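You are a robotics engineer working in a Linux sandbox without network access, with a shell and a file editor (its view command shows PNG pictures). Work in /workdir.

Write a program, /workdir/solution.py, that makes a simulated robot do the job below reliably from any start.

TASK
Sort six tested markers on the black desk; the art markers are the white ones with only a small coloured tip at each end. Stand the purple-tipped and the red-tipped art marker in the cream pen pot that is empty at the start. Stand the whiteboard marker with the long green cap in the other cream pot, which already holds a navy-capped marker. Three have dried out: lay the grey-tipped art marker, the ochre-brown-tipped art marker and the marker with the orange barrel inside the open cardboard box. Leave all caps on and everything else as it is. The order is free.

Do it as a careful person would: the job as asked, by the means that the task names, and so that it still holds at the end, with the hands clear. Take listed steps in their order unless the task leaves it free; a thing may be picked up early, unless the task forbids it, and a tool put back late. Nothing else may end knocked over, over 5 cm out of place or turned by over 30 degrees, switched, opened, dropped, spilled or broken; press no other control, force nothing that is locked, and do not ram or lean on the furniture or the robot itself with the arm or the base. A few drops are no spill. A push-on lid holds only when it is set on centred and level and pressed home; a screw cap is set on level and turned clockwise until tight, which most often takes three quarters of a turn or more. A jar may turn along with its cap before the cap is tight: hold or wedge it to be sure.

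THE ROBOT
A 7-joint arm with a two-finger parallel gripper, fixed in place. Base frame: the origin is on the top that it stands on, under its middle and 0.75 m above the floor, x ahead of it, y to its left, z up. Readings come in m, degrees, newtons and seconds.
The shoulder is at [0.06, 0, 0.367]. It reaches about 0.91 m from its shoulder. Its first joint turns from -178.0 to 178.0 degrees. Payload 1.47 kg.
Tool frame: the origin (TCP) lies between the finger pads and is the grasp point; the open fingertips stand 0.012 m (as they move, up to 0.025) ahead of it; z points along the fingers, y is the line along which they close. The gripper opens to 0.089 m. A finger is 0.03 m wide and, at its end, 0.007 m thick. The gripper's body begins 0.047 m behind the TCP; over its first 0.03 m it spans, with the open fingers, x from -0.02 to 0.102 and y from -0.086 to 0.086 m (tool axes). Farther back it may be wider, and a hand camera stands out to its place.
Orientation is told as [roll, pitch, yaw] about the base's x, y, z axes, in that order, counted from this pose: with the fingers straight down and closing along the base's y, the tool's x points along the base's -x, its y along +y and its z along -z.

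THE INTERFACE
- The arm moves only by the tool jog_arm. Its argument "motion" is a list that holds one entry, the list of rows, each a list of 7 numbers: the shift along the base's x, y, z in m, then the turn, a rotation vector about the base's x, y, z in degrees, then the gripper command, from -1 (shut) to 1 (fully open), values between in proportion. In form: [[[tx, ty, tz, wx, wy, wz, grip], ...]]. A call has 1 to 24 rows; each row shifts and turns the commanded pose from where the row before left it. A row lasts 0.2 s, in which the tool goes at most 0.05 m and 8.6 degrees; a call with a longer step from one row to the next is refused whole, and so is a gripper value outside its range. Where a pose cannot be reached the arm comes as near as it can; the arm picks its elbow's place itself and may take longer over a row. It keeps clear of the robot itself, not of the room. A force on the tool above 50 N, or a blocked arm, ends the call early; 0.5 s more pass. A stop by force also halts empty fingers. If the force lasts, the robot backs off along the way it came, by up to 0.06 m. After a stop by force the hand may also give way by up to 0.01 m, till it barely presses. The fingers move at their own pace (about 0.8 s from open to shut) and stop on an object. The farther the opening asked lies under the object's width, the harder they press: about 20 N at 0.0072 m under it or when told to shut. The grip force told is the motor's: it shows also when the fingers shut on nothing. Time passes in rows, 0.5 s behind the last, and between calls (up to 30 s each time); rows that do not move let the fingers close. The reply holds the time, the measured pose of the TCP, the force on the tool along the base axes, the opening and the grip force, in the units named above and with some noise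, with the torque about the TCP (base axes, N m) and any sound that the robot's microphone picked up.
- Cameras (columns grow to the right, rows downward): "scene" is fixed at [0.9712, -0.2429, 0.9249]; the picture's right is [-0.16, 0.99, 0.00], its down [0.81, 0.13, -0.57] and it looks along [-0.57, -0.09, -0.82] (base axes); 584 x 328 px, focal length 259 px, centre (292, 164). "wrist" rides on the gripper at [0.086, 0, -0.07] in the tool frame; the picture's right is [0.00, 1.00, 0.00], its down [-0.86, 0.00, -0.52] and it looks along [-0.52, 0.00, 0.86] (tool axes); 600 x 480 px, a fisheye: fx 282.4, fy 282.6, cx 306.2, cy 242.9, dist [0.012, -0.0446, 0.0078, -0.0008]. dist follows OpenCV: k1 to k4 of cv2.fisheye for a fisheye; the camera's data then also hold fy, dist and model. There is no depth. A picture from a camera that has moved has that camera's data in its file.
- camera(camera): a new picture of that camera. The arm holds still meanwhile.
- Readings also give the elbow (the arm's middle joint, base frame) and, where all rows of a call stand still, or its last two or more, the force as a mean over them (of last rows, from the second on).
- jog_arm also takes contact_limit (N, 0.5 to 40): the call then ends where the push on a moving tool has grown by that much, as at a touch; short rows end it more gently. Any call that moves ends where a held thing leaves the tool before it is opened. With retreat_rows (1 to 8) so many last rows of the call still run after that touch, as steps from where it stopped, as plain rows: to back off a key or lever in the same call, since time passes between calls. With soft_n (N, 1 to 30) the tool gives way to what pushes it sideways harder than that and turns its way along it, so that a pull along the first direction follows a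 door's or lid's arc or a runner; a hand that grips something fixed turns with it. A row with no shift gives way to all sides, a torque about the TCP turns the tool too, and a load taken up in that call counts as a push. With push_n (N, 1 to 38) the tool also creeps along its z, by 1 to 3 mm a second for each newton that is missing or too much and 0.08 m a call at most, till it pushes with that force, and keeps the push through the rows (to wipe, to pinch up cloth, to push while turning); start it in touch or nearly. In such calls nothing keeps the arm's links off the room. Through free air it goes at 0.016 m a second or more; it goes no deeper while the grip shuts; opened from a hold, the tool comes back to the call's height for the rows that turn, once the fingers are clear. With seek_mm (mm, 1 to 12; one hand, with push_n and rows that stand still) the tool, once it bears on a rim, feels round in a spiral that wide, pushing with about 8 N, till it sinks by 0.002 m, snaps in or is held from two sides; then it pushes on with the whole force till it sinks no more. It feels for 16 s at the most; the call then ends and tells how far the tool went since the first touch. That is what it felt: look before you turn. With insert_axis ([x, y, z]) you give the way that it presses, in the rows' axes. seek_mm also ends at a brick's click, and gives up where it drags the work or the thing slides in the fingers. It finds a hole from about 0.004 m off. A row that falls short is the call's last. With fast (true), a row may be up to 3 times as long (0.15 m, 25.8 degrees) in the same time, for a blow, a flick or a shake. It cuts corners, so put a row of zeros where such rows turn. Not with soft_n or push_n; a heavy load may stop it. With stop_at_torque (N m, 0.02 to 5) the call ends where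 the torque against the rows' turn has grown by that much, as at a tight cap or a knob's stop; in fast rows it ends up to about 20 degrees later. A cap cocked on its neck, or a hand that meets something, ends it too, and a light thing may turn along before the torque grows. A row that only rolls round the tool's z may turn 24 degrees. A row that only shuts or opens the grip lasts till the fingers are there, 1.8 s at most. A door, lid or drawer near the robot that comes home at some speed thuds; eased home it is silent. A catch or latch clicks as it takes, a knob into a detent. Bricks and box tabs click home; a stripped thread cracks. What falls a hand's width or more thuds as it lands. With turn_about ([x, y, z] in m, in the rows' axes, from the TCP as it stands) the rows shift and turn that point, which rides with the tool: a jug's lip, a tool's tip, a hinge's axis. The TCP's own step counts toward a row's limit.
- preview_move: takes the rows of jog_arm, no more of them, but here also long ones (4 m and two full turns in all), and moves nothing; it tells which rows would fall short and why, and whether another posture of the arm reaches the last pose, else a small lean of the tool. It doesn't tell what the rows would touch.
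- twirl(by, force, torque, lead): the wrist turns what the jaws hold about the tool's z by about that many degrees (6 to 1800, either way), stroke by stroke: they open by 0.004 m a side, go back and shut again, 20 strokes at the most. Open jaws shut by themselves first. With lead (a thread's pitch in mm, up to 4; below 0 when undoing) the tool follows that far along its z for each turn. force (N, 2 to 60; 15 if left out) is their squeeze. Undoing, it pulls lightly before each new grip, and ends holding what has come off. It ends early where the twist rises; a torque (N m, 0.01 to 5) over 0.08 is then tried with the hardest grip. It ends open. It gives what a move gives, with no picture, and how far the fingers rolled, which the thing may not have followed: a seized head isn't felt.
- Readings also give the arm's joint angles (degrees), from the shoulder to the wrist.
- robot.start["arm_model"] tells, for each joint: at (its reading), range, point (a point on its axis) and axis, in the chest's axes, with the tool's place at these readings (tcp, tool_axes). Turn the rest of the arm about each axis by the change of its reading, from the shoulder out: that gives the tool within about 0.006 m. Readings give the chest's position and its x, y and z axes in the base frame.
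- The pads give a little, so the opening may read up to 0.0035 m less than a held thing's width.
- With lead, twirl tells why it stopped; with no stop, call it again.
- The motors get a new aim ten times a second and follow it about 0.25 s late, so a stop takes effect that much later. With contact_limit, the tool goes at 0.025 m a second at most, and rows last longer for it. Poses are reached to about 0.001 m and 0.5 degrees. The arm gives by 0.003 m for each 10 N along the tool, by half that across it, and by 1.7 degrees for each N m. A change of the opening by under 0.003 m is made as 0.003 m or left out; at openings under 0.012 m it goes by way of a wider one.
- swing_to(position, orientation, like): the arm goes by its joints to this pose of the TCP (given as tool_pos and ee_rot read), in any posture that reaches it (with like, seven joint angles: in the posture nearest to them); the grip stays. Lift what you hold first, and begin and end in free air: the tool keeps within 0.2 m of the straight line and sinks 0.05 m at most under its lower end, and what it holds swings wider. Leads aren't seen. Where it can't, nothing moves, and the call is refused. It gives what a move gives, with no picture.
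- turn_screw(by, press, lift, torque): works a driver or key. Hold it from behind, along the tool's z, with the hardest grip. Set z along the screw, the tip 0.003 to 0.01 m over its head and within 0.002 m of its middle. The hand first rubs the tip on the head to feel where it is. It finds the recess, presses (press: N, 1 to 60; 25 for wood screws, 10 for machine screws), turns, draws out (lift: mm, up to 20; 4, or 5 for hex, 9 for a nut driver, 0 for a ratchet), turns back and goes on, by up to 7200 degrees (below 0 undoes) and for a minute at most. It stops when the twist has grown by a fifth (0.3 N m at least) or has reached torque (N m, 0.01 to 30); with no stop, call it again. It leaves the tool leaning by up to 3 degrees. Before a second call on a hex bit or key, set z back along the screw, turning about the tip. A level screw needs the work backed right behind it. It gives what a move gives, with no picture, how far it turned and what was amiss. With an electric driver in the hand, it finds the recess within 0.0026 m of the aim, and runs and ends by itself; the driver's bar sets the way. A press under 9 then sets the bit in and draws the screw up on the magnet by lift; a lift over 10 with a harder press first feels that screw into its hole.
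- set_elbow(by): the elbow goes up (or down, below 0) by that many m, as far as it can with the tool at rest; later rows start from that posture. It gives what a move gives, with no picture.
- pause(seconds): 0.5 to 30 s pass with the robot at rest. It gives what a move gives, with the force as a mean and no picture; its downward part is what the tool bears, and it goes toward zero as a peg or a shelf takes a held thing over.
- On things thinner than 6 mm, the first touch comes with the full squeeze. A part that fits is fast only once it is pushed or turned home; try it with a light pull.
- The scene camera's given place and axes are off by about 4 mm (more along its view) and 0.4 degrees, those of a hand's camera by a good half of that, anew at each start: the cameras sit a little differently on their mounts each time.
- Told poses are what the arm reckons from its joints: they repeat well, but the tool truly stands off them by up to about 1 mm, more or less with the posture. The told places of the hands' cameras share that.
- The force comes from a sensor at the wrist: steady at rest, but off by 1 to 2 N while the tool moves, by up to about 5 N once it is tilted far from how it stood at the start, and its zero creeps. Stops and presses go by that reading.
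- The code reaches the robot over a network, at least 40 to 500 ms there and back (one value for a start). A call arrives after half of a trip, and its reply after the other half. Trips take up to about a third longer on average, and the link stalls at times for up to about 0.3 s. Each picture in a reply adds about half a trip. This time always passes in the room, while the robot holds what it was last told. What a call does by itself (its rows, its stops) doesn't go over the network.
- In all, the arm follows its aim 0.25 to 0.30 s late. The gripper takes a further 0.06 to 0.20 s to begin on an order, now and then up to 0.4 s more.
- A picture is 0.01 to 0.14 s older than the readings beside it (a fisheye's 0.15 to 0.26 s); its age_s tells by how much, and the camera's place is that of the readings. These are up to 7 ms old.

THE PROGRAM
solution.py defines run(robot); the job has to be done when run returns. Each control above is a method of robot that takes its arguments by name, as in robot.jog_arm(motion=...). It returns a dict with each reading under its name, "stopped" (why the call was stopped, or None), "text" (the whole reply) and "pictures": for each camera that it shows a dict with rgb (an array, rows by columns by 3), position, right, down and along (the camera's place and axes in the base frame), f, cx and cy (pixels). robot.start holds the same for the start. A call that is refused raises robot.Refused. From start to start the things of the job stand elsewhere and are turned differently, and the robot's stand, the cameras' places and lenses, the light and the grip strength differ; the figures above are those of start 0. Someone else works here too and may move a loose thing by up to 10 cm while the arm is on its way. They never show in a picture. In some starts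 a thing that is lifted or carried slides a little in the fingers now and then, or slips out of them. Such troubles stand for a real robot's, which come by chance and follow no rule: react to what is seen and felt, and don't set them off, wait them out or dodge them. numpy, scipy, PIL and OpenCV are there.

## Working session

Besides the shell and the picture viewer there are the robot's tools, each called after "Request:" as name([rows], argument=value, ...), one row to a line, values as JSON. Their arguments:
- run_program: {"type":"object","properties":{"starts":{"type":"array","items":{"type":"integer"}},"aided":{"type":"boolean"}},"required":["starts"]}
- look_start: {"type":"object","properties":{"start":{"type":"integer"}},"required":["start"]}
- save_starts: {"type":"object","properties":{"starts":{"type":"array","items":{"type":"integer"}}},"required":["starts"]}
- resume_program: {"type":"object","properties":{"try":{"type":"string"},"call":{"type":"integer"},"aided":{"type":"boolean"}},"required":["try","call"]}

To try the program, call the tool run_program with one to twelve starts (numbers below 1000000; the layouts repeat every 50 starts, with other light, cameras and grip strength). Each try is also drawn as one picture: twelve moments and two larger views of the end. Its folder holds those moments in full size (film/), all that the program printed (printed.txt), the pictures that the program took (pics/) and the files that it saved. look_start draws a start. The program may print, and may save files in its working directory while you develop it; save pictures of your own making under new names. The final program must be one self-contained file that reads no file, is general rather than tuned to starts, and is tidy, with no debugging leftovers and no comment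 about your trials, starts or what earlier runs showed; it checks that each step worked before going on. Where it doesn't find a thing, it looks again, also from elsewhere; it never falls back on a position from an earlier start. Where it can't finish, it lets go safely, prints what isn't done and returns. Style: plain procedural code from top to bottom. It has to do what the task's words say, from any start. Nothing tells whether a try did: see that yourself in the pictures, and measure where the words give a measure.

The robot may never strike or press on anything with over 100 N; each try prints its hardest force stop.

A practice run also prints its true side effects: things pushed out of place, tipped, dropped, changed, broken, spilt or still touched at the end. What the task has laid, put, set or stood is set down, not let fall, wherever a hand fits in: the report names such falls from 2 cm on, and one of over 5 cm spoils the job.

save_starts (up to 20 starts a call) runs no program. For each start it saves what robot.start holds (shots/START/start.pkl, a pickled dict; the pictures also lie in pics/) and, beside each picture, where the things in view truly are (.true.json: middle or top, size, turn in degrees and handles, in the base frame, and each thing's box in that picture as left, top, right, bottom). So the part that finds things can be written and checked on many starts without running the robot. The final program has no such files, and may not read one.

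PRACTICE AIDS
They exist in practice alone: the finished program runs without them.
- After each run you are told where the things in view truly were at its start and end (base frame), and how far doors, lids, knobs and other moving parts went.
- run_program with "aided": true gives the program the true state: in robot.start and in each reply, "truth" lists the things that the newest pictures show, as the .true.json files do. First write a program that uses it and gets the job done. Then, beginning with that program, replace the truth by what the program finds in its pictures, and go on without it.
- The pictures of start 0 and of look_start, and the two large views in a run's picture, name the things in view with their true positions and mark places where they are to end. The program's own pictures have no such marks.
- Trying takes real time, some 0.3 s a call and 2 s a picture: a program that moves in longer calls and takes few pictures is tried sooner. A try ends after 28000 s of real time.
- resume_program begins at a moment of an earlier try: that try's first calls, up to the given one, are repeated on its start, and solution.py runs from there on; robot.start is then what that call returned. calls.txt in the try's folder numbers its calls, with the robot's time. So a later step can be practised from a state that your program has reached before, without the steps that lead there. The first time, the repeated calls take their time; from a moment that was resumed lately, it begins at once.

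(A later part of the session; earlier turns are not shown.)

Request:
run_program(starts=[0,1,3,4,5,6,11,14,17,24,27,32], aided=true)

```text
start 0: the program ran to its end; ended at 5 s after 6 calls; force stops 0; side effects: none; picture: runs/009_start0/film.png
truly, at the start (base frame, m): purple-tipped art marker middle [0.431, -0.332, 0.007], turned -45.0 degrees; front pen pot middle [0.707, -0.436, 0.057], turned 76.0 degrees; green-capped Fernsteep whiteboard marker middle [0.504, -0.387, 0.008], turned -45.0 degrees; back pen pot middle [0.767, -0.233, 0.057], turned -25.0 degrees; brown-tipped art marker middle [0.53, -0.488, 0.007], turned -45.0 degrees; cardboard box top [0.207, -0.161, 0.003], turned 41.0 degrees; orange permanent marker middle [0.384, -0.267, 0.008], turned -45.0 degrees; grey-tipped art marker middle [0.58, -0.537, 0.007], turned -45.0 degrees; red-tipped art marker middle [0.375, -0.46, 0.007], turned 45.0 degrees
truly, at the end (base frame, m): purple-tipped art marker middle [0.431, -0.332, 0.007], turned -45.0 degrees; front pen pot middle [0.707, -0.436, 0.057], turned 76.0 degrees; green-capped Fernsteep whiteboard marker middle [0.504, -0.387, 0.008], turned -45.0 degrees; back pen pot middle [0.767, -0.233, 0.057], turned -25.0 degrees; brown-tipped art marker middle [0.53, -0.488, 0.007], turned -45.0 degrees; cardboard box top [0.207, -0.161, 0.003], turned 41.0 degrees; orange permanent marker middle [0.384, -0.267, 0.008], turned -45.0 degrees; grey-tipped art marker middle [0.58, -0.537, 0.007], turned -45.0 degrees; red-tipped art marker middle [0.375, -0.46, 0.007], turned 45.0 degrees
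CRASH Traceback (most recent call last):
  File "solution.py", line 1308, in run
    try:_run(_Robot(robot))
        ~~~~^^^^^^^^^^^^^^^
  File "solution.py", line 1224, in run
    if find_containers(job):
       ~~~~~~~~~~~~~~~^^^^^
  File "solution.py", line 1293, in g
    try:r=f(*a,**k)
          ~^^^^^^^^
  File "solution.py", line 1042, in find_containers
    picture = look_into(job, goal, 0) or look_into(job, goal, 1)
              ~~~~~~~~~^^^^^^^^^^^^^^
  File "solution.py", line 999, in look_into
    picture = look_at(job, target, 0.3 if job['held'] else 0.24, attempt, like)
  File "solution.py", line 1293, in g
    try:r=f(*a,**k)
          ~^^^^^^^^
  File "solution.py", line 909, in look_at
    travel(job, *plan_look(job, target, distance, slant, present_joints(job) if like is None else like))
    ~~~~~~^^^^^^^^^^^^^^^^^^^^^^^^^^^^^^^^^^^^^^^^^^^^^^^^^^^^^^^^^^^^^^^^^^^^^^^^^^^^^^^^^^^^^^^^^^^^^^
  File "solution.py", line 880, in travel
    if not jog(job, rows_through(job, positions[part], turned[part])):
           ~~~^^^^^^^^^^^^^^^^^^^^^^^^^^^^^^^^^^^^^^^^^^^^^^^^^^^^^^^
  File "solution.py", line 827, in jog
    job['reading'] = job['robot'].jog_arm(motion=[rows], **options)
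                     ~~~~~~~~~~~~~~~~~~~~^^^^^^^^^^^^^^^^^^^^^^^^^^
  File "solution.py", line 1252, in call
    try: x=getattr(s.r,k)(**kw)
           ~~~~~~~~~~~~~~^^^^^^
           ~~~~~~~~~~~~^^
Refused: row 1 steps farther than a row can; nothing moved

cpu 2 real 7

start 1: the program ran to its end; ended at 376 s after 238 calls; force stops 0; side effects: none; picture: runs/009_start1/film.png
truly, at the start (base frame, m): purple-tipped art marker middle [0.54, 0.07, 0.007], turned 0.0 degrees; front pen pot middle [0.807, 0.238, 0.057], turned 161.0 degrees; green-capped Fernsteep whiteboard marker middle [0.63, 0.082, 0.008], turned 0.0 degrees; back pen pot middle [0.707, 0.378, 0.057], turned 20.0 degrees; brown-tipped art marker middle [0.72, 0.03, 0.007], turned 0.0 degrees; cardboard box top [0.288, 0.007, 0.003], turned -161.0 degrees; orange permanent marker middle [0.46, 0.082, 0.008], turned 0.0 degrees; grey-tipped art marker middle [0.79, 0.03, 0.007], turned 0.0 degrees; red-tipped art marker middle [0.59, -0.06, 0.007], turned 90.0 degrees; chisel end cap middle [0.354, 0.4, 0.007], turned -176.0 degrees; chisel end cap middle [0.338, 0.4, 0.007], turned -176.0 degrees; chisel end cap middle [0.386, 0.401, 0.007], turned -177.0 degrees; chisel end cap middle [0.402, 0.401, 0.007], turned -178.0 degrees; yellow-tipped art marker middle [0.349, 0.46, 0.007], turned 4.0 degrees; teal-tipped art marker middle [0.333, 0.46, 0.007], turned 4.0 degrees; chisel end cap middle [0.418, 0.401, 0.007], turned -178.0 degrees
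truly, at the end (base frame, m): purple-tipped art marker middle [0.819, 0.241, 0.079], turned -72.0 degrees; front pen pot middle [0.807, 0.238, 0.057], turned 161.0 degrees; green-capped Fernsteep whiteboard marker middle [0.696, 0.372, 0.065], turned -54.0 degrees; back pen pot middle [0.707, 0.377, 0.057], turned 20.0 degrees; brown-tipped art marker middle [0.292, -0.011, 0.011], turned 115.0 degrees; cardboard box top [0.288, 0.007, 0.003], turned -162.0 degrees; orange permanent marker middle [0.275, 0.025, 0.012], turned -72.0 degrees; grey-tipped art marker middle [0.79, 0.03, 0.007], turned 0.0 degrees; red-tipped art marker middle [0.796, 0.229, 0.079], turned -70.0 degrees; marker cap middle [0.696, 0.372, 0.118], turned -54.0 degrees; chisel end cap middle [0.514, 0.4, 0.007], turned -179.0 degrees; green-tipped art marker middle [0.512, 0.46, 0.007], turned 1.0 degrees; chisel end cap middle [0.53, 0.4, 0.007], turned -179.0 degrees; teal-tipped art marker middle [0.528, 0.46, 0.007], turned 1.0 degrees; chisel end cap middle [0.483, 0.402, 0.007], turned -178.0 degrees; chisel end cap middle [0.546, 0.4, 0.007], turned -179.0 degrees
Not done: the grey marker is not in the box.
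cpu 47 real 445

start 3: the program ran to its end; ended at 72 s after 49 calls; force stops 0; side effects: permanent orange is still touched; picture: runs/009_start3/film.png
truly, at the start (base frame, m): purple-tipped art marker middle [0.64, 0.07, 0.007], turned 0.0 degrees; front pen pot middle [0.899, 0.233, 0.057], turned 24.0 degrees; green-capped Fernsteep whiteboard marker middle [0.73, 0.082, 0.008], turned 0.0 degrees; back pen pot middle [0.807, 0.378, 0.057], turned 20.0 degrees; brown-tipped art marker middle [0.82, 0.03, 0.007], turned 0.0 degrees; cardboard box top [0.223, 0.092, 0.003], turned -53.0 degrees; orange permanent marker middle [0.56, 0.082, 0.008], turned 0.0 degrees; grey-tipped art marker middle [0.89, 0.03, 0.007], turned 0.0 degrees; red-tipped art marker middle [0.69, -0.06, 0.007], turned 90.0 degrees; black-capped Inkwold whiteboard marker middle [0.367, 0.446, 0.008], turned 4.0 degrees; navy-capped Dolmiska whiteboard marker middle [0.385, 0.448, 0.008], turned 4.0 degrees; chisel end cap middle [0.438, 0.4, 0.007], turned -176.0 degrees; chisel end cap middle [0.454, 0.4, 0.007], turned -176.0 degrees; teal-tipped art marker middle [0.433, 0.46, 0.007], turned 4.0 degrees; chisel end cap middle [0.486, 0.401, 0.007], turned -177.0 degrees; yellow-tipped art marker middle [0.449, 0.46, 0.007], turned 4.0 degrees
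truly, at the end (base frame, m): purple-tipped art marker middle [0.64, 0.07, 0.007], turned 0.0 degrees; front pen pot middle [0.899, 0.233, 0.057], turned 24.0 degrees; green-capped Fernsteep whiteboard marker middle [0.73, 0.082, 0.008], turned 0.0 degrees; back pen pot middle [0.807, 0.378, 0.057], turned 20.0 degrees; brown-tipped art marker middle [0.82, 0.03, 0.007], turned 0.0 degrees; cardboard box top [0.223, 0.092, 0.003], turned -53.0 degrees; orange permanent marker middle [0.305, -0.007, 0.185], turned 39.0 degrees; grey-tipped art marker middle [0.89, 0.03, 0.007], turned 0.0 degrees; red-tipped art marker middle [0.69, -0.06, 0.007], turned 90.0 degrees; marker cap middle [0.267, 0.039, 0.197], turned 39.0 degrees; cardboard box middle [0.223, 0.092, 0.023], turned -53.0 degrees; fine end cap middle [0.63, -0.06, 0.007], turned 90.0 degrees; chisel end cap middle [0.64, 0.01, 0.007], turned 180.0 degrees; fine end cap middle [0.64, 0.13, 0.007], turned 0.0 degrees; spare paper sheet middle [0.55, 0.275, 0.0], its own corners [[0.4, 0.173, 0.0], [0.697, 0.168, 0.0], [0.701, 0.378, 0.0], [0.404, 0.383, 0.0]], 100% lying open; paper sheet middle [0.548, 0.278, 0.001], its own corners [[0.4, 0.173, 0.0], [0.697, 0.174, 0.002], [0.696, 0.383, 0.002], [0.399, 0.383, 0.001]], 100% lying open
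CRASH Traceback (most recent call last):
  File "solution.py", line 1308, in run
    try:_run(_Robot(robot))
        ~~~~^^^^^^^^^^^^^^^
  File "solution.py", line 1228, in run
    if not sort_marker(job, name):
           ~~~~~~~~~~~^^^^^^^^^^^
  File "solution.py", line 1293, in g
    try:r=f(*a,**k)
          ~^^^^^^^^
  File "solution.py", line 1213, in sort_marker
    if put_down(job, goal) and check_inside(job, name, goal):
       ~~~~~~~~^^^^^^^^^^^
  File "solution.py", line 1293, in g
    try:r=f(*a,**k)
          ~^^^^^^^^
  File "solution.py", line 1168, in put_down
    picture = look_into(job, goal, attempt, joints_for((position + rise)[None], axes[None])[0][0])
  File "solution.py", line 999, in look_into
    picture = look_at(job, target, 0.3 if job['held'] else 0.24, attempt, like)
  File "solution.py", line 1293, in g
    try:r=f(*a,**k)
          ~^^^^^^^^
  File "solution.py", line 909, in look_at
    travel(job, *plan_look(job, target, distance, slant, present_joints(job) if like is None else like))
    ~~~~~~^^^^^^^^^^^^^^^^^^^^^^^^^^^^^^^^^^^^^^^^^^^^^^^^^^^^^^^^^^^^^^^^^^^^^^^^^^^^^^^^^^^^^^^^^^^^^^
  File "solution.py", line 880, in travel
    if not jog(job, rows_through(job, positions[part], turned[part])):
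           ~~~^^^^^^^^^^^^^^^^^^^^^^^^^^^^^^^^^^^^^^^^^^^^^^^^^^^^^^^
  File "solution.py", line 827, in jog
    job['reading'] = job['robot'].jog_arm(motion=[rows], **options)
                     ~~~~~~~~~~~~~~~~~~~~^^^^^^^^^^^^^^^^^^^^^^^^^^
  File "solution.py", line 1252, in call
    try: x=getattr(s.r,k)(**kw)
           ~~~~~~~~~~~~~~^^^^^^
           ~~~~~~~~~~~~^^
Refused: row 1 steps farther than a row can; nothing moved

cpu 11 real 88

start 4: the program ran to its end; ended at 682 s after 391 calls; force stops 0; side effects: none; picture: runs/009_start4/film.png
truly, at the start (base frame, m): purple-tipped art marker middle [0.64, 0.07, 0.007], turned 0.0 degrees; front pen pot middle [0.846, 0.23, 0.057], turned 34.0 degrees; green-capped Fernsteep whiteboard marker middle [0.73, 0.082, 0.008], turned 0.0 degrees; back pen pot middle [0.807, 0.378, 0.057], turned 20.0 degrees; brown-tipped art marker middle [0.82, 0.03, 0.007], turned 0.0 degrees; cardboard box top [0.224, -0.047, 0.003], turned -6.0 degrees; orange permanent marker middle [0.56, 0.082, 0.008], turned 0.0 degrees; grey-tipped art marker middle [0.89, 0.03, 0.007], turned 0.0 degrees; red-tipped art marker middle [0.69, -0.06, 0.007], turned 90.0 degrees; chisel end cap middle [0.438, 0.4, 0.007], turned -176.0 degrees; chisel end cap middle [0.454, 0.4, 0.007], turned -176.0 degrees; paper sheet middle [0.548, 0.278, 0.001], its own corners [[0.4, 0.173, 0.0], [0.697, 0.174, 0.002], [0.696, 0.383, 0.002], [0.399, 0.383, 0.001]], 100% lying open; black-capped Inkwold whiteboard marker middle [0.367, 0.446, 0.008], turned 4.0 degrees; chisel end cap middle [0.486, 0.401, 0.007], turned -177.0 degrees; spare paper sheet middle [0.55, 0.275, 0.0], its own corners [[0.4, 0.173, 0.0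], [0.697, 0.168, 0.0], [0.701, 0.378, 0.0], [0.404, 0.383, 0.0]], 100% lying open; navy-capped Dolmiska whiteboard marker middle [0.385, 0.448, 0.008], turned 4.0 degrees
truly, at the end (base frame, m): purple-tipped art marker middle [0.861, 0.238, 0.079], turned -80.0 degrees; front pen pot middle [0.846, 0.23, 0.057], turned 34.0 degrees; green-capped Fernsteep whiteboard marker middle [0.793, 0.367, 0.065], turned -58.0 degrees; back pen pot middle [0.812, 0.377, 0.057], turned 23.0 degrees; brown-tipped art marker middle [0.225, -0.063, 0.011], turned -97.0 degrees; cardboard box top [0.224, -0.048, 0.003], turned -6.0 degrees; orange permanent marker middle [0.226, -0.024, 0.012], turned -95.0 degrees; grey-tipped art marker middle [0.225, -0.045, 0.011], turned 85.0 degrees; red-tipped art marker middle [0.841, 0.215, 0.079], turned -70.0 degrees; marker cap middle [0.286, -0.029, 0.012], turned -95.0 degrees; chisel end cap middle [0.285, -0.05, 0.011], turned -95.0 degrees; fine end cap middle [0.285, -0.071, 0.011], turned -97.0 degrees; cardboard box middle [0.224, -0.048, 0.023], turned -6.0 degrees; fine end cap middle [0.165, -0.039, 0.011], turned 85.0 degrees; chisel end cap middle [0.165, -0.056, 0.011], turned 83.0 degrees; spare paper sheet middle [0.55, 0.275, 0.0], its own corners [[0.4, 0.173, 0.0], [0.697, 0.168, 0.0], [0.701, 0.378, 0.0], [0.404, 0.383, 0.0]], 100% lying open
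cpu 73 real 784

start 5: the program ran to its end; ended at 5 s after 6 calls; force stops 0; side effects: none; picture: runs/009_start5/film.png
truly, at the start (base frame, m): purple-tipped art marker middle [0.54, 0.07, 0.007], turned 0.0 degrees; front pen pot middle [0.781, 0.21, 0.057], turned 140.0 degrees; green-capped Fernsteep whiteboard marker middle [0.63, 0.082, 0.008], turned 0.0 degrees; back pen pot middle [0.707, 0.378, 0.057], turned 20.0 degrees; brown-tipped art marker middle [0.72, 0.03, 0.007], turned 0.0 degrees; cardboard box top [0.319, 0.026, 0.003], turned 75.0 degrees; orange permanent marker middle [0.46, 0.082, 0.008], turned 0.0 degrees; grey-tipped art marker middle [0.79, 0.03, 0.007], turned 0.0 degrees; red-tipped art marker middle [0.59, -0.06, 0.007], turned 90.0 degrees
truly, at the end (base frame, m): purple-tipped art marker middle [0.54, 0.07, 0.007], turned 0.0 degrees; front pen pot middle [0.781, 0.21, 0.057], turned 140.0 degrees; green-capped Fernsteep whiteboard marker middle [0.63, 0.082, 0.008], turned 0.0 degrees; back pen pot middle [0.707, 0.378, 0.057], turned 20.0 degrees; brown-tipped art marker middle [0.72, 0.03, 0.007], turned 0.0 degrees; cardboard box top [0.319, 0.026, 0.003], turned 75.0 degrees; orange permanent marker middle [0.46, 0.082, 0.008], turned 0.0 degrees; grey-tipped art marker middle [0.79, 0.03, 0.007], turned 0.0 degrees; red-tipped art marker middle [0.59, -0.06, 0.007], turned 90.0 degrees
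CRASH Traceback (most recent call last):
  File "solution.py", line 1308, in run
    try:_run(_Robot(robot))
        ~~~~^^^^^^^^^^^^^^^
  File "solution.py", line 1224, in run
    if find_containers(job):
       ~~~~~~~~~~~~~~~^^^^^
  File "solution.py", line 1293, in g
    try:r=f(*a,**k)
          ~^^^^^^^^
  File "solution.py", line 1042, in find_containers
    picture = look_into(job, goal, 0) or look_into(job, goal, 1)
              ~~~~~~~~~^^^^^^^^^^^^^^
  File "solution.py", line 999, in look_into
    picture = look_at(job, target, 0.3 if job['held'] else 0.24, attempt, like)
  File "solution.py", line 1293, in g
    try:r=f(*a,**k)
          ~^^^^^^^^
  File "solution.py", line 909, in look_at
    travel(job, *plan_look(job, target, distance, slant, present_joints(job) if like is None else like))
    ~~~~~~^^^^^^^^^^^^^^^^^^^^^^^^^^^^^^^^^^^^^^^^^^^^^^^^^^^^^^^^^^^^^^^^^^^^^^^^^^^^^^^^^^^^^^^^^^^^^^
  File "solution.py", line 880, in travel
    if not jog(job, rows_through(job, positions[part], turned[part])):
           ~~~^^^^^^^^^^^^^^^^^^^^^^^^^^^^^^^^^^^^^^^^^^^^^^^^^^^^^^^
  File "solution.py", line 827, in jog
    job['reading'] = job['robot'].jog_arm(motion=[rows], **options)
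                     ~~~~~~~~~~~~~~~~~~~~^^^^^^^^^^^^^^^^^^^^^^^^^^
  File "solution.py", line 1252, in call
    try: x=getattr(s.r,k)(**kw)
           ~~~~~~~~~~~~~~^^^^^^
           ~~~~~~~~~~~~^^
Refused: row 1 steps farther than a row can; nothing moved

cpu 1 real 7

start 6: the program ran to its end; ended at 426 s after 238 calls; force stops 0; side effects: none; picture: runs/009_start6/film.png
truly, at the start (base frame, m): purple-tipped art marker middle [0.64, 0.07, 0.007], turned 0.0 degrees; front pen pot middle [0.915, 0.214, 0.057], turned -130.0 degrees; green-capped Fernsteep whiteboard marker middle [0.73, 0.082, 0.008], turned 0.0 degrees; back pen pot middle [0.807, 0.378, 0.057], turned 20.0 degrees; brown-tipped art marker middle [0.82, 0.03, 0.007], turned 0.0 degrees; cardboard box top [0.292, 0.12, 0.003], turned 97.0 degrees; orange permanent marker middle [0.56, 0.082, 0.008], turned 0.0 degrees; grey-tipped art marker middle [0.89, 0.03, 0.007], turned 0.0 degrees; red-tipped art marker middle [0.69, -0.06, 0.007], turned 90.0 degrees; marker cap middle [0.56, 0.143, 0.008], turned 0.0 degrees; chisel end cap middle [0.64, 0.01, 0.007], turned 180.0 degrees; cardboard box middle [0.292, 0.12, 0.023], turned 97.0 degrees; fine end cap middle [0.63, -0.06, 0.007], turned 90.0 degrees; fine end cap middle [0.64, 0.13, 0.007], turned 0.0 degrees; spare paper sheet middle [0.55, 0.275, 0.0], its own corners [[0.4, 0.173, 0.0], [0.697, 0.168, 0.0], [0.701, 0.378, 0.0], [0.404, 0.383, 0.0]], 100% lying open; paper sheet middle [0.548, 0.278, 0.001], its own corners [[0.4, 0.173, 0.0], [0.697, 0.174, 0.002], [0.696, 0.383, 0.002], [0.399, 0.383, 0.001]], 100% lying open
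truly, at the end (base frame, m): purple-tipped art marker middle [0.916, 0.206, 0.079], turned -71.0 degrees; front pen pot middle [0.915, 0.214, 0.057], turned -130.0 degrees; green-capped Fernsteep whiteboard marker middle [0.812, 0.379, 0.065], turned -66.0 degrees; back pen pot middle [0.812, 0.378, 0.057], turned 21.0 degrees; brown-tipped art marker middle [0.313, 0.118, 0.011], turned 5.0 degrees; cardboard box top [0.292, 0.12, 0.003], turned 97.0 degrees; orange permanent marker middle [0.266, 0.113, 0.012], turned 10.0 degrees; grey-tipped art marker middle [0.284, 0.115, 0.011], turned 8.0 degrees; fine end cap middle [0.308, 0.178, 0.011], turned 5.0 degrees; fine end cap middle [0.275, 0.175, 0.011], turned 8.0 degrees; marker cap middle [0.255, 0.173, 0.012], turned 11.0 degrees; cardboard box middle [0.292, 0.12, 0.023], turned 97.0 degrees; chisel end cap middle [0.293, 0.056, 0.011], turned -172.0 degrees; chisel end cap middle [0.319, 0.058, 0.011], turned -175.0 degrees; chisel end cap middle [0.438, 0.4, 0.007], turned -176.0 degrees; black-capped Inkwold whiteboard marker middle [0.367, 0.446, 0.008], turned 4.0 degrees
cpu 46 real 491

start 11: the program ran to its end; ended at 373 s after 224 calls; force stops 0; side effects: none; picture: runs/009_start11/film.png
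truly, at the start (base frame, m): purple-tipped art marker middle [0.51, 0.23, 0.007], turned 180.0 degrees; front pen pot middle [0.291, 0.073, 0.057], turned 49.0 degrees; green-capped Fernsteep whiteboard marker middle [0.42, 0.218, 0.008], turned -180.0 degrees; back pen pot middle [0.343, -0.078, 0.057], turned -160.0 degrees; brown-tipped art marker middle [0.33, 0.27, 0.007], turned 180.0 degrees; cardboard box top [0.81, 0.29, 0.003], turned 4.0 degrees; orange permanent marker middle [0.59, 0.218, 0.008], turned 180.0 degrees; grey-tipped art marker middle [0.26, 0.27, 0.007], turned 180.0 degrees; red-tipped art marker middle [0.46, 0.36, 0.007], turned -90.0 degrees; chisel end cap middle [0.26, 0.33, 0.007], turned 0.0 degrees; chisel end cap middle [0.33, 0.33, 0.007], turned 0.0 degrees; fine end cap middle [0.26, 0.21, 0.007], turned 180.0 degrees; fine end cap middle [0.33, 0.21, 0.007], turned 180.0 degrees; chisel end cap middle [0.4, 0.36, 0.007], turned 90.0 degrees; marker cap middle [0.42, 0.164, 0.008], turned 180.0 degrees; chisel end cap middle [0.51, 0.29, 0.007], turned 0.0 degrees
truly, at the end (base frame, m): purple-tipped art marker middle [0.295, 0.075, 0.08], turned -73.0 degrees; front pen pot middle [0.291, 0.073, 0.057], turned 49.0 degrees; green-capped Fernsteep whiteboard marker middle [0.339, -0.092, 0.063], turned 75.0 degrees; back pen pot middle [0.339, -0.077, 0.057], turned -158.0 degrees; brown-tipped art marker middle [0.809, 0.271, 0.011], turned -86.0 degrees; cardboard box top [0.81, 0.29, 0.003], turned 4.0 degrees; orange permanent marker middle [0.804, 0.311, 0.012], turned -82.0 degrees; grey-tipped art marker middle [0.804, 0.291, 0.011], turned -85.0 degrees; red-tipped art marker middle [0.305, 0.06, 0.079],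 turned 57.0 degrees; chisel end cap middle [0.295, 0.074, 0.14], turned 107.0 degrees; fine end cap middle [0.305, 0.06, 0.14], turned 57.0 degrees; marker cap middle [0.315, -0.103, 0.118], turned -176.0 degrees; marker cap middle [0.332, -0.11, 0.113], turned 75.0 degrees; navy-capped Dolmiska whiteboard marker middle [0.323, -0.078, 0.066], turned -176.0 degrees; chisel end cap middle [0.504, -0.1, 0.007], turned 1.0 degrees; chisel end cap middle [0.52, -0.1, 0.007], turned 1.0 degrees
cpu 45 real 458

start 14: the program ran to its end; ended at 504 s after 296 calls; force stops 0; side effects: none; picture: runs/009_start14/film.png
truly, at the start (base frame, m): purple-tipped art marker middle [0.51, 0.23, 0.007], turned 180.0 degrees; front pen pot middle [0.303, 0.103, 0.057], turned 150.0 degrees; green-capped Fernsteep whiteboard marker middle [0.42, 0.217, 0.008], turned 180.0 degrees; back pen pot middle [0.342, -0.078, 0.057], turned -160.0 degrees; brown-tipped art marker middle [0.33, 0.27, 0.007], turned 180.0 degrees; cardboard box top [0.845, 0.199, 0.003], turned 60.0 degrees; orange permanent marker middle [0.59, 0.217, 0.008], turned 180.0 degrees; grey-tipped art marker middle [0.26, 0.27, 0.007], turned 180.0 degrees; red-tipped art marker middle [0.46, 0.36, 0.007], turned -90.0 degrees; marker cap middle [0.42, 0.164, 0.008], turned 180.0 degrees; fine end cap middle [0.33, 0.21, 0.007], turned 180.0 degrees; fine end cap middle [0.51, 0.17, 0.007], turned 180.0 degrees; chisel end cap middle [0.51, 0.29, 0.007], turned 0.0 degrees; chisel end cap middle [0.4, 0.36, 0.007], turned 90.0 degrees; chisel end cap middle [0.33, 0.33, 0.007], turned 0.0 degrees; fine end cap middle [0.26, 0.21, 0.007], turned 180.0 degrees
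truly, at the end (base frame, m): purple-tipped art marker middle [0.303, 0.109, 0.08], turned -68.0 degrees; front pen pot middle [0.303, 0.103, 0.057], turned 150.0 degrees; green-capped Fernsteep whiteboard marker middle [0.343, -0.067, 0.061], turned 81.0 degrees; back pen pot middle [0.342, -0.078, 0.057], turned -160.0 degrees; brown-tipped art marker middle [0.829, 0.213, 0.025], turned -32.0 degrees; orange permanent marker middle [0.861, 0.187, 0.012], turned -32.0 degrees; red-tipped art marker middle [0.315, 0.083, 0.079], turned 61.0 degrees; chisel end cap middle [0.568, -0.102, 0.007], turned 1.0 degrees; chisel end cap middle [0.584, -0.103, 0.007], turned 2.0 degrees; chisel end cap middle [0.536, -0.1, 0.007], turned 1.0 degrees; chisel end cap middle [0.601, -0.102, 0.007], turned 2.0 degrees; chisel end cap middle [0.52, -0.1, 0.007], turned 1.0 degrees; chisel end cap middle [0.616, -0.105, 0.007], turned 2.0 degrees; black-tipped art marker middle [0.569, -0.162, 0.007], turned -179.0 degrees; pink-tipped art marker middle [0.586, -0.163, 0.007], turned -178.0 degrees; green-tipped art marker middle [0.538, -0.16, 0.007], turned -179.0 degrees
Not done: the grey marker is not in the box.
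cpu 53 real 563

start 17: the program ran to its end; ended at 317 s after 208 calls; force stops 0; side effects: none; picture: runs/009_start17/film.png
truly, at the start (base frame, m): purple-tipped art marker middle [0.54, 0.07, 0.007], turned 0.0 degrees; front pen pot middle [0.761, 0.228, 0.057], turned 35.0 degrees; green-capped Fernsteep whiteboard marker middle [0.63, 0.082, 0.008], turned 0.0 degrees; back pen pot middle [0.707, 0.378, 0.057], turned 20.0 degrees; brown-tipped art marker middle [0.72, 0.03, 0.007], turned 0.0 degrees; cardboard box top [0.324, 0.014, 0.003], turned 8.0 degrees; orange permanent marker middle [0.46, 0.082, 0.008], turned 0.0 degrees; grey-tipped art marker middle [0.79, 0.03, 0.007], turned 0.0 degrees; red-tipped art marker middle [0.59, -0.06, 0.007], turned 90.0 degrees; marker cap middle [0.46, 0.143, 0.008], turned 0.0 degrees; fine end cap middle [0.54, 0.13, 0.007], turned 0.0 degrees; chisel end cap middle [0.54, 0.01, 0.007], turned 180.0 degrees; cardboard box middle [0.324, 0.014, 0.023], turned 8.0 degrees; fine end cap middle [0.53, -0.06, 0.007], turned 90.0 degrees; marker cap middle [0.63, 0.136, 0.008], turned 0.0 degrees; spare paper sheet middle [0.45, 0.275, 0.0], its own corners [[0.3, 0.173, 0.0], [0.597, 0.168, 0.0], [0.601, 0.378, 0.0], [0.304, 0.383, 0.0]], 100% lying open
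truly, at the end (base frame, m): purple-tipped art marker middle [0.775, 0.235, 0.079], turned -72.0 degrees; front pen pot middle [0.761, 0.228, 0.057], turned 35.0 degrees; green-capped Fernsteep whiteboard marker middle [0.707, 0.392, 0.063], turned -54.0 degrees; back pen pot middle [0.707, 0.378, 0.057], turned 20.0 degrees; brown-tipped art marker middle [0.331, -0.009, 0.011], turned -78.0 degrees; cardboard box top [0.324, 0.016, 0.003], turned 9.0 degrees; orange permanent marker middle [0.316, 0.04, 0.012], turned -80.0 degrees; grey-tipped art marker middle [0.325, 0.011, 0.011], turned 98.0 degrees; red-tipped art marker middle [0.746, 0.231, 0.079], turned -78.0 degrees; fine end cap middle [0.39, 0.003, 0.011], turned -78.0 degrees; cardboard box middle [0.324, 0.016, 0.023], turned 9.0 degrees; chisel end cap middle [0.384, 0.02, 0.011], turned -82.0 degrees; marker cap middle [0.375, 0.051, 0.012], turned -80.0 degrees; chisel end cap middle [0.272, -0.022, 0.011], turned 102.0 degrees; fine end cap middle [0.265, 0.002, 0.011], turned 98.0 degrees; spare paper sheet middle [0.45, 0.275, 0.0], its own corners [[0.3, 0.173, 0.0], [0.597, 0.168, 0.0], [0.601, 0.378, 0.0], [0.304, 0.383, 0.0]], 100% lying open
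cpu 40 real 391

start 24: the program ran to its end; ended at 416 s after 270 calls; force stops 0; side effects: none; picture: runs/009_start24/film.png
truly, at the start (base frame, m): purple-tipped art marker middle [0.51, 0.28, 0.007], turned 180.0 degrees; front pen pot middle [0.307, 0.114, 0.057], turned -180.0 degrees; green-capped Fernsteep whiteboard marker middle [0.42, 0.267, 0.008], turned 180.0 degrees; back pen pot middle [0.343, -0.028, 0.057], turned -160.0 degrees; brown-tipped art marker middle [0.33, 0.32, 0.007], turned 180.0 degrees; cardboard box top [0.82, 0.341, 0.003], turned 17.0 degrees; orange permanent marker middle [0.59, 0.267, 0.008], turned 180.0 degrees; grey-tipped art marker middle [0.26, 0.32, 0.007], turned 180.0 degrees; red-tipped art marker middle [0.46, 0.41, 0.007], turned -90.0 degrees; marker cap middle [0.319, -0.053, 0.118], turned 180.0 degrees; navy-capped Dolmiska whiteboard marker middle [0.327, -0.028, 0.066], turned 180.0 degrees; marker cap middle [0.42, 0.214, 0.008], turned 180.0 degrees; fine end cap middle [0.51, 0.22, 0.007], turned 180.0 degrees; fine end cap middle [0.33, 0.26, 0.007], turned 180.0 degrees; marker cap middle [0.59, 0.207, 0.008], turned 180.0 degrees; spare paper sheet middle [0.6, 0.075, 0.0], its own corners [[0.75, 0.177, 0.0], [0.453, 0.182, 0.0], [0.449, -0.028, 0.0], [0.746, -0.033, 0.0]], 100% lying open
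truly, at the end (base frame, m): purple-tipped art marker middle [0.291, 0.111, 0.08], turned -65.0 degrees; front pen pot middle [0.307, 0.114, 0.057], turned -180.0 degrees; green-capped Fernsteep whiteboard marker middle [0.34, -0.012, 0.062], turned 34.0 degrees; back pen pot middle [0.342, -0.028, 0.057], turned -160.0 degrees; brown-tipped art marker middle [0.823, 0.327, 0.011], turned -75.0 degrees; cardboard box top [0.82, 0.342, 0.003], turned 16.0 degrees; orange permanent marker middle [0.815, 0.362, 0.012], turned -70.0 degrees; grey-tipped art marker middle [0.26, 0.32, 0.007], turned 180.0 degrees; red-tipped art marker middle [0.317, 0.104, 0.079], turned 153.0 degrees; chisel end cap middle [0.566, -0.052, 0.007], turned 2.0 degrees; chisel end cap middle [0.581, -0.054, 0.007], turned 2.0 degrees; chisel end cap middle [0.601, -0.052, 0.007], turned 2.0 degrees; chisel end cap middle [0.536, -0.05, 0.007], turned 1.0 degrees; chisel end cap middle [0.616, -0.055, 0.007], turned 2.0 degrees; chisel end cap middle [0.52, -0.05, 0.007], turned 1.0 degrees; black-tipped art marker middle [0.569, -0.112, 0.007], turned -178.0 degrees
Not done: the grey marker is not in the box.
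cpu 50 real 513

start 27: the program ran to its end; ended at 359 s after 218 calls; force stops 0; side effects: none; picture: runs/009_start27/film.png
truly, at the start (base frame, m): purple-tipped art marker middle [0.333, 0.431, 0.007], turned 45.0 degrees; front pen pot middle [0.418, 0.709, 0.057], turned 163.0 degrees; green-capped Fernsteep whiteboard marker middle [0.387, 0.504, 0.008], turned 45.0 degrees; back pen pot middle [0.233, 0.767, 0.057], turned 65.0 degrees; brown-tipped art marker middle [0.488, 0.53, 0.007], turned 45.0 degrees; cardboard box top [0.222, 0.184, 0.003], turned 159.0 degrees; orange permanent marker middle [0.267, 0.384, 0.008], turned 45.0 degrees; grey-tipped art marker middle [0.538, 0.58, 0.007], turned 45.0 degrees; red-tipped art marker middle [0.46, 0.375, 0.007], turned 135.0 degrees; chisel end cap middle [0.375, 0.389, 0.007], turned -135.0 degrees; fine end cap middle [0.417, 0.332, 0.007], turned 135.0 degrees; fine end cap middle [0.29, 0.474, 0.007], turned 45.0 degrees; chisel end cap middle [0.502, 0.417, 0.007], turned -45.0 degrees; marker cap middle [0.224, 0.426, 0.008], turned 45.0 degrees; marker cap middle [0.35, 0.541, 0.008], turned 45.0 degrees; chisel end cap middle [0.531, 0.488, 0.007], turned -135.0 degrees
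truly, at the end (base frame, m): purple-tipped art marker middle [0.433, 0.714, 0.079], turned -22.0 degrees; front pen pot middle [0.418, 0.709, 0.057], turned 163.0 degrees; green-capped Fernsteep whiteboard marker middle [0.233, 0.757, 0.065], turned -4.0 degrees; back pen pot middle [0.233, 0.767, 0.057], turned 65.0 degrees; brown-tipped art marker middle [0.219, 0.17, 0.011], turned -113.0 degrees; cardboard box top [0.222, 0.184, 0.003], turned 159.0 degrees; orange permanent marker middle [0.228, 0.203, 0.012], turned -111.0 degrees; grey-tipped art marker middle [0.224, 0.187, 0.012], turned 69.0 degrees; red-tipped art marker middle [0.402, 0.716, 0.079], turned -29.0 degrees; chisel end cap middle [0.28, 0.166, 0.012], turned -111.0 degrees; marker cap middle [0.285, 0.181, 0.012], turned -111.0 degrees; fine end cap middle [0.275, 0.146, 0.011], turned -113.0 degrees; cardboard box middle [0.222, 0.184, 0.023], turned 159.0 degrees; fine end cap middle [0.168, 0.209, 0.012], turned 69.0 degrees; chisel end cap middle [0.164, 0.193, 0.011], turned 67.0 degrees; spare paper sheet middle [0.124, 0.513, 0.0], its own corners [[0.09, 0.334, 0.0], [0.304, 0.541, 0.0], [0.158, 0.692, 0.0], [-0.056, 0.486, 0.0]], 100% lying open
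cpu 42 real 425

start 32: the program ran to its end; ended at 330 s after 205 calls; force stops 0; side effects: none; picture: runs/009_start32/film.png
truly, at the start (base frame, m): purple-tipped art marker middle [0.431, -0.332, 0.007], turned -45.0 degrees; front pen pot middle [0.711, -0.419, 0.057], turned -87.0 degrees; green-capped Fernsteep whiteboard marker middle [0.504, -0.387, 0.008], turned -45.0 degrees; back pen pot middle [0.767, -0.233, 0.057], turned -25.0 degrees; brown-tipped art marker middle [0.53, -0.488, 0.007], turned -45.0 degrees; cardboard box top [0.164, -0.167, 0.003], turned 8.0 degrees; orange permanent marker middle [0.384, -0.267, 0.008], turned -45.0 degrees; grey-tipped art marker middle [0.58, -0.537, 0.007], turned -45.0 degrees; red-tipped art marker middle [0.375, -0.46, 0.007], turned 45.0 degrees; marker cap middle [0.427, -0.224, 0.008], turned -45.0 degrees; paper sheet middle [0.514, -0.12, 0.001], its own corners [[0.334, -0.089, 0.0], [0.545, -0.299, 0.002], [0.693, -0.15, 0.002], [0.482, 0.059, 0.001]], 100% lying open; spare paper sheet middle [0.513, -0.124, 0.0], its own corners [[0.334, -0.09, 0.0], [0.541, -0.304, 0.0], [0.692, -0.158, 0.0], [0.485, 0.056, 0.0]], 100% lying open; fine end cap middle [0.474, -0.29, 0.007], turned -45.0 degrees; cardboard box middle [0.164, -0.167, 0.023], turned 8.0 degrees; chisel end cap middle [0.521, 0.044, 0.007], turned 139.0 degrees; chisel end cap middle [0.533, 0.033, 0.007], turned 139.0 degrees
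truly, at the end (base frame, m): purple-tipped art marker middle [0.711, -0.418, 0.079], turned -123.0 degrees; front pen pot middle [0.711, -0.419, 0.057], turned -87.0 degrees; green-capped Fernsteep whiteboard marker middle [0.766, -0.233, 0.065], turned -114.0 degrees; back pen pot middle [0.767, -0.233, 0.057], turned -25.0 degrees; brown-tipped art marker middle [0.162, -0.14, 0.011], turned -78.0 degrees; cardboard box top [0.164, -0.167, 0.003], turned 8.0 degrees; orange permanent marker middle [0.168, -0.179, 0.012], turned 97.0 degrees; grey-tipped art marker middle [0.164, -0.155, 0.012], turned -77.0 degrees; red-tipped art marker middle [0.706, -0.438, 0.079], turned -67.0 degrees; fine end cap middle [0.223, -0.142, 0.012], turned -77.0 degrees; cardboard box middle [0.164, -0.167, 0.023], turned 8.0 degrees; fine end cap middle [0.221, -0.127, 0.011], turned -78.0 degrees; marker cap middle [0.108, -0.186, 0.012], turned 97.0 degrees; chisel end cap middle [0.106, -0.168, 0.012], turned 103.0 degrees; chisel end cap middle [0.104, -0.152, 0.011], turned 102.0 degrees; spare paper sheet middle [0.513, -0.124, 0.0], its own corners [[0.334, -0.09, 0.0], [0.541, -0.304, 0.0], [0.692, -0.158, 0.0], [0.485, 0.056, 0.0]], 100% lying open
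cpu 40 real 402
```

```bash
cd /workdir; for s in 0 1 3 4 5 6 11 14 17 24 27 32; do echo "== $s"; grep -E 'MOVED|STOP|SOUND|REFUSED|OFF|PREVIEW|sort_marker.*False' runs/009_start$s/trace.txt | sed 's/  */ /g' | cut -c1-200 | grep -v -E 'MOVED .*(paper)' ; done | head -120
```

```text
== 0
 6 2.9 REFUSED jog_arm row 1 steps farther than a row can; nothing moved
== 1
148 236.9 MOVED yellow-tipped art marker [0.349, 0.46, 0.007] [0.448, 0.461, 0.007] 4.0 2.0 90
148 236.9 MOVED teal-tipped art marker [0.333, 0.46, 0.007] [0.528, 0.46, 0.007] 4.0 1.0 90
152 242.4 jog [0.483 0.459 0.043] [ 64. 69. -24. 59. 10. 70. 136.] w 0.0321 F [-0.3 -0.5 0.5] STOP stopped in row 8: the force on the tool changed by as much as was asked; the commanded pos 
158 250.8 < sort_marker grey False 
161 254.8 MOVED pink-tipped art marker [0.465, 0.463, 0.007] [0.544, 0.46, 0.007] 2.0 1.0 90
162 257.4 MOVED pink-tipped art marker [0.544, 0.46, 0.007] [0.465, 0.463, 0.007] 1.0 2.0 90
162 257.4 MOVED pink-tipped art marker [0.465, 0.463, 0.007] [0.544, 0.46, 0.007] 2.0 1.0 90
163 258.5 MOVED pink-tipped art marker [0.544, 0.46, 0.007] [0.465, 0.463, 0.007] 1.0 2.0 90
163 258.5 MOVED pink-tipped art marker [0.465, 0.463, 0.007] [0.544, 0.46, 0.007] 2.0 1.0 90
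164 258.5 MOVED pink-tipped art marker [0.544, 0.46, 0.007] [0.465, 0.463, 0.007] 1.0 2.0 90
164 258.5 MOVED pink-tipped art marker [0.465, 0.463, 0.007] [0.544, 0.46, 0.007] 2.0 1.0 90
165 261.1 MOVED pink-tipped art marker [0.544, 0.46, 0.007] [0.465, 0.463, 0.007] 1.0 2.0 90
165 261.1 MOVED pink-tipped art marker [0.465, 0.463, 0.007] [0.544, 0.46, 0.007] 2.0 1.0 90
166 261.1 MOVED pink-tipped art marker [0.544, 0.46, 0.007] [0.465, 0.463, 0.007] 1.0 2.0 90
168 264.3 < sort_marker grey False 
192 304.7 jog [ 0.291 -0.012 0.034] [ 19. 18. -15. 160. -14. 19. 173.] w 0.0148 F [-0.1 -0.6 0.4] STOP stopped in row 13: the force on the tool changed by as much as was asked; the commanded po 
208 327.8 jog [0.482 0.456 0.043] [ 51. 63. 1. 67. -13. 63. 147.] w 0.0316 F [-0.4 -0.2 0.7] STOP stopped in row 7: the force on the tool changed by as much as was asked; the commanded pos 
214 336.6 < sort_marker grey False 
221 349.4 jog [0.484 0.477 0.043] [ 15. 60. 35. 94. -37. 27. -28.] w 0.0316 F [-0.1 -0.3 0.4] STOP stopped in row 8: the force on the tool changed by as much as was asked; the commanded pos 
227 357.8 < sort_marker grey False 
231 365.6 MOVED pink-tipped art marker [0.466, 0.464, 0.007] [0.544, 0.46, 0.007] 2.0 1.0 90
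232 368.7 MOVED pink-tipped art marker [0.544, 0.46, 0.007] [0.466, 0.464, 0.007] 1.0 2.0 90
232 368.7 MOVED pink-tipped art marker [0.466, 0.464, 0.007] [0.544, 0.46, 0.007] 2.0 1.0 90
233 369.9 MOVED pink-tipped art marker [0.544, 0.46, 0.007] [0.466, 0.464, 0.007] 1.0 2.0 90
233 369.9 MOVED pink-tipped art marker [0.466, 0.464, 0.007] [0.544, 0.46, 0.007] 2.0 1.0 90
234 369.9 MOVED pink-tipped art marker [0.544, 0.46, 0.007] [0.466, 0.464, 0.007] 1.0 2.0 90
234 369.9 MOVED pink-tipped art marker [0.466, 0.464, 0.007] [0.544, 0.46, 0.007] 2.0 1.0 90
235 371.6 MOVED pink-tipped art marker [0.544, 0.46, 0.007] [0.466, 0.464, 0.007] 1.0 2.0 90
235 371.6 MOVED pink-tipped art marker [0.466, 0.464, 0.007] [0.544, 0.46, 0.007] 2.0 1.0 90
238 375.7 < sort_marker grey False 
== 3
 10 9.5 MOVED navy-capped Dolmiska whiteboard marker [0.385, 0.448, 0.008] [0.823, 0.378, 0.066] 4.0 0.0 27
 36 56.2 REFUSED swing_to it found no way there; nothing moved
 39 58.0 PREVIEW would fall short: row 5, 6 (row 5: the arm would meet the robot's body; short by 0.036 m and 9.0 degrees; another posture of the arm reaches the last pose)
 40 58.0 REFUSED swing_to it found no way there; nothing moved
 43 66.6 REFUSED swing_to it found no way there; nothing moved
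 46 68.2 PREVIEW would fall short: row 10, 11, 12 (row 10: the arm would meet the robot's body; short by 0.043 m and 23.0 degrees; another posture of the arm reaches the last pose)
 47 68.2 REFUSED swing_to it found no way there; nothing moved
 49 68.2 REFUSED jog_arm row 1 steps farther than a row can; nothing moved
== 4
 10 8.8 MOVED navy-capped Dolmiska whiteboard marker [0.385, 0.448, 0.008] [0.823, 0.378, 0.066] 4.0 0.0 27
 62 86.4 MOVED navy-capped Dolmiska whiteboard marker [0.823, 0.378, 0.066] [0.385, 0.448, 0.008] 0.0 4.0 90
 81 112.8 REFUSED swing_to it found no way there; nothing moved
106 156.8 jog [ 0.509 -0.009 0.04 ] [ 23. 36. -20. 124. 6. 31. 127.] w 0.0157 F [-0.3 0.5 0. ] STOP stopped in row 13: the force on the tool changed by as much as was asked; the commanded po 
109 161.3 MOVED orange permanent marker [0.523, 0.01, 0.022] [0.522, 0.01, 0.008] -37.0 -37.0 90
115 169.8 < sort_marker orange False 
157 232.6 MOVED navy-capped Dolmiska whiteboard marker [0.385, 0.448, 0.008] [0.823, 0.378, 0.066] 4.0 0.0 27
227 369.2 MOVED navy-capped Dolmiska whiteboard marker [0.823, 0.378, 0.066] [0.831, 0.379, 0.066] 0.0 11.0 26
228 374.6 MOVED green-capped Fernsteep whiteboard marker [0.813, 0.375, 0.065] [0.793, 0.367, 0.065] -60.0 -58.0 15
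228 374.6 MOVED navy-capped Dolmiska whiteboard marker [0.831, 0.379, 0.066] [0.815, 0.382, 0.064] 11.0 9.0 30
242 405.9 MOVED brown-tipped art marker [0.82, 0.03, 0.007] [0.791, 0.029, 0.007] 0.0 0.0 90
243 408.0 MOVED brown-tipped art marker [0.791, 0.029, 0.007] [0.764, 0.029, 0.007] 0.0 0.0 90
244 409.8 MOVED brown-tipped art marker [0.764, 0.029, 0.007] [0.737, 0.029, 0.007] 0.0 0.0 90
293 503.6 MOVED grey-tipped art marker [0.89, 0.03, 0.007] [0.859, 0.03, 0.007] 0.0 0.0 90
294 505.6 MOVED grey-tipped art marker [0.859, 0.03, 0.007] [0.799, 0.03, 0.007] 0.0 0.0 90
295 508.7 MOVED grey-tipped art marker [0.799, 0.03, 0.007] [0.738, 0.03, 0.007] 0.0 0.0 90
354 624.6 REFUSED swing_to it found no way there; nothing moved
367 646.2 jog [ 0.267 -0.054 0.09 ] [ 34. 27. -67. 156. -119. -32. 96.] w 0.0147 F [ 0.1 0.1 -0.1] STOP stopped in row 5: the force on the tool changed by as much as was asked; the commanded pos 
375 662.1 REFUSED swing_to it found no way there; nothing moved
385 672.8 MOVED grey-tipped art marker [0.225, -0.045, 0.03] [0.225, -0.045, 0.011] 85.0 85.0 90
== 5
 6 2.7 REFUSED jog_arm row 1 steps farther than a row can; nothing moved
== 6
152 276.6 MOVED brown-tipped art marker [0.82, 0.03, 0.007] [0.791, 0.029, 0.007] 0.0 0.0 90
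153 278.9 MOVED brown-tipped art marker [0.791, 0.029, 0.007] [0.767, 0.03, 0.007] 0.0 0.0 90
154 280.8 MOVED brown-tipped art marker [0.767, 0.03, 0.007] [0.74, 0.029, 0.007] 0.0 0.0 90
199 358.6 MOVED grey-tipped art marker [0.89, 0.03, 0.007] [0.861, 0.029, 0.007] 0.0 0.0 90
200 361.5 MOVED grey-tipped art marker [0.861, 0.029, 0.007] [0.801, 0.029, 0.007] 0.0 0.0 90
201 364.7 MOVED grey-tipped art marker [0.801, 0.029, 0.007] [0.741, 0.029, 0.007] 0.0 0.0 90
232 416.3 MOVED grey-tipped art marker [0.287, 0.116, 0.023] [0.284, 0.115, 0.011] 8.0 8.0 90
== 11
 93 132.5 MOVED grey-tipped art marker [0.807, 0.285, 0.028] [0.804, 0.291, 0.011] -89.0 -85.0 90
125 181.0 MOVED brown-tipped art marker [0.809, 0.269, 0.025] [0.809, 0.271, 0.011] -85.0 -86.0 90
156 234.6 MOVED green-capped Fernsteep whiteboard marker [0.34, -0.074, 0.065] [0.339, -0.092, 0.063] 76.0 75.0 22
205 337.3 REFUSED swing_to it found no way there; nothing moved
== 14
 41 62.6 MOVED navy-capped Dolmiska whiteboard marker [0.327, -0.078, 0.066] [0.765, -0.149, 0.008] 180.0 -176.0 90
112 165.6 < sort_marker grey False 
135 204.2 jog [0.82 0.204 0.049] [ 8. 78. 9. 48. 18. 33. -65.] w 0.0147 F [0.3 0. 1.1] STOP stopped in row 12: the force on the tool changed by as much as was asked; the commanded po 
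157 238.0 MOVED navy-capped Dolmiska whiteboard marker [0.765, -0.149, 0.008] [0.327, -0.078, 0.066] -176.0 180.0 27
172 270.9 MOVED green-capped Fernsteep whiteboard marker [0.353, -0.075, 0.07] [0.344, -0.067, 0.061] 68.0 81.0 29
214 358.1 MOVED pink-tipped art marker [0.506, -0.161, 0.007] [0.586, -0.163, 0.007] -179.0 -178.0 90
218 364.6 jog [ 0.565 -0.156 0.042] [ -4. 46. -20. 104. 43. 47. -145.] w 0.0315 F [-0.3 0.3 1.2] STOP stopped in row 8: the force on the tool changed by as much as was asked; the commanded pos 
224 373.5 < sort_marker grey False 
249 426.4 MOVED red-tipped art marker [0.313, 0.085, 0.09] [0.315, 0.083, 0.079] 60.0 61.0 0
259 446.7 MOVED pink-tipped art marker [0.586, -0.163, 0.007] [0.506, -0.161, 0.007] -178.0 -179.0 90
260 450.5 MOVED pink-tipped art marker [0.506, -0.161, 0.007] [0.586, -0.163, 0.007] -179.0 -178.0 90
260 450.5 MOVED pink-tipped art marker [0.586, -0.163, 0.007] [0.506, -0.161, 0.007] -178.0 -179.0 90
261 451.7 MOVED pink-tipped art marker [0.506, -0.161, 0.007] [0.586, -0.163, 0.007] -179.0 -178.0 90
261 451.7 MOVED pink-tipped art marker [0.586, -0.163, 0.007] [0.506, -0.161, 0.007] -178.0 -179.0 90
262 451.7 MOVED pink-tipped art marker [0.506, -0.161, 0.007] [0.586, -0.163, 0.007] -179.0 -178.0 90
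262 451.7 MOVED pink-tipped art marker [0.586, -0.163, 0.007] [0.506, -0.161, 0.007] -178.0 -179.0 90
263 453.6 MOVED pink-tipped art marker [0.506, -0.161, 0.007] [0.586, -0.163, 0.007] -179.0 -178.0 90
263 453.6 MOVED pink-tipped art marker [0.586, -0.163, 0.007] [0.506, -0.161, 0.007] -178.0 -179.0 90
263 453.6 jog [ 0.565 -0.163 0.042] [ -31. 44. 9. 105. 17. 40. -130.] w 0.0320 F [0. 0.1 1.3] STOP stopped in row 8: the force on the tool changed by as much as was asked; the commanded pos 
264 456.0 MOVED pink-tipped art marker [0.506, -0.161, 0.007] [0.586, -0.163, 0.007] -179.0 -178.0 90
264 456.0 MOVED pink-tipped art marker [0.586, -0.163, 0.007] [0.506, -0.161, 0.007] -178.0 -179.0 90
265 457.6 MOVED pink-tipped art marker [0.506, -0.161, 0.007] [0.586, -0.163, 0.007] -179.0 -178.0 90
265 457.6 MOVED pink-tipped art marker [0.586, -0.163, 0.007] [0.506, -0.161, 0.007] -178.0 -179.0 90
266 459.2 MOVED pink-tipped art marker [0.506, -0.161, 0.007] [0.586, -0.163, 0.007] -179.0 -178.0 90
266 459.2 MOVED pink-tipped art marker [0.586, -0.163, 0.007] [0.506, -0.161, 0.007] -178.0 -179.0 90
269 462.4 < sort_marker grey False 
272 466.6 MOVED pink-tipped art marker [0.506, -0.161, 0.007] [0.586, -0.163, 0.007] -179.0 -178.0 90
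274 469.6 MOVED pink-tipped art marker [0.586, -0.163, 0.007] [0.506, -0.161, 0.007] -178.0 -179.0 90
275 469.6 MOVED pink-tipped art marker [0.506, -0.161, 0.007] [0.586, -0.163, 0.007] -179.0 -178.0 90
275 469.6 MOVED pink-tipped art marker [0.586, -0.163, 0.007] [0.506, -0.161, 0.007] -178.0 -179.0 90
276 471.5 MOVED pink-tipped art marker [0.506, -0.161, 0.007] [0.585, -0.163, 0.007] -179.0 -178.0 90
276 471.5 MOVED pink-tipped art marker [0.585, -0.163, 0.007] [0.506, -0.161, 0.007] -178.0 -179.0 90
276 471.5 jog [ 0.564 -0.165 0.043] [ -31. 44. 9. 106. 14. 39. -128.] w 0.0315 F [-0.3 0.1 1.1] STOP stopped in row 8: the force on the tool changed by as much as was asked; the commanded pos 
277 473.9 MOVED pink-tipped art marker [0.506, -0.161, 0.007] [0.586, -0.163, 0.007] -179.0 -178.0 90
277 473.9 MOVED pink-tipped art marker [0.586, -0.163, 0.007] [0.506, -0.161, 0.007] -178.0 -179.0 90
278 475.4 MOVED pink-tipped art marker [0.506, -0.161, 0.007] [0.586, -0.163, 0.007] -179.0 -178.0 90
278 475.4 MOVED pink-tipped art marker [0.586, -0.163, 0.007] [0.506, -0.161, 0.007] -178.0 -179.0 90
279 477.0 MOVED pink-tipped art marker [0.506, -0.161, 0.007] [0.586, -0.163, 0.007] -179.0 -178.0 90
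279 477.0 MOVED pink-tipped art marker [0.586, -0.163, 0.007] [0.506, -0.161, 0.007] -178.0 -179.0 90
282 480.2 < sort_marker grey False 
285 484.4 MOVED pink-tipped art marker [0.506, -0.161, 0.007] [0.586, -0.163, 0.007] -179.0 -178.0 90
```

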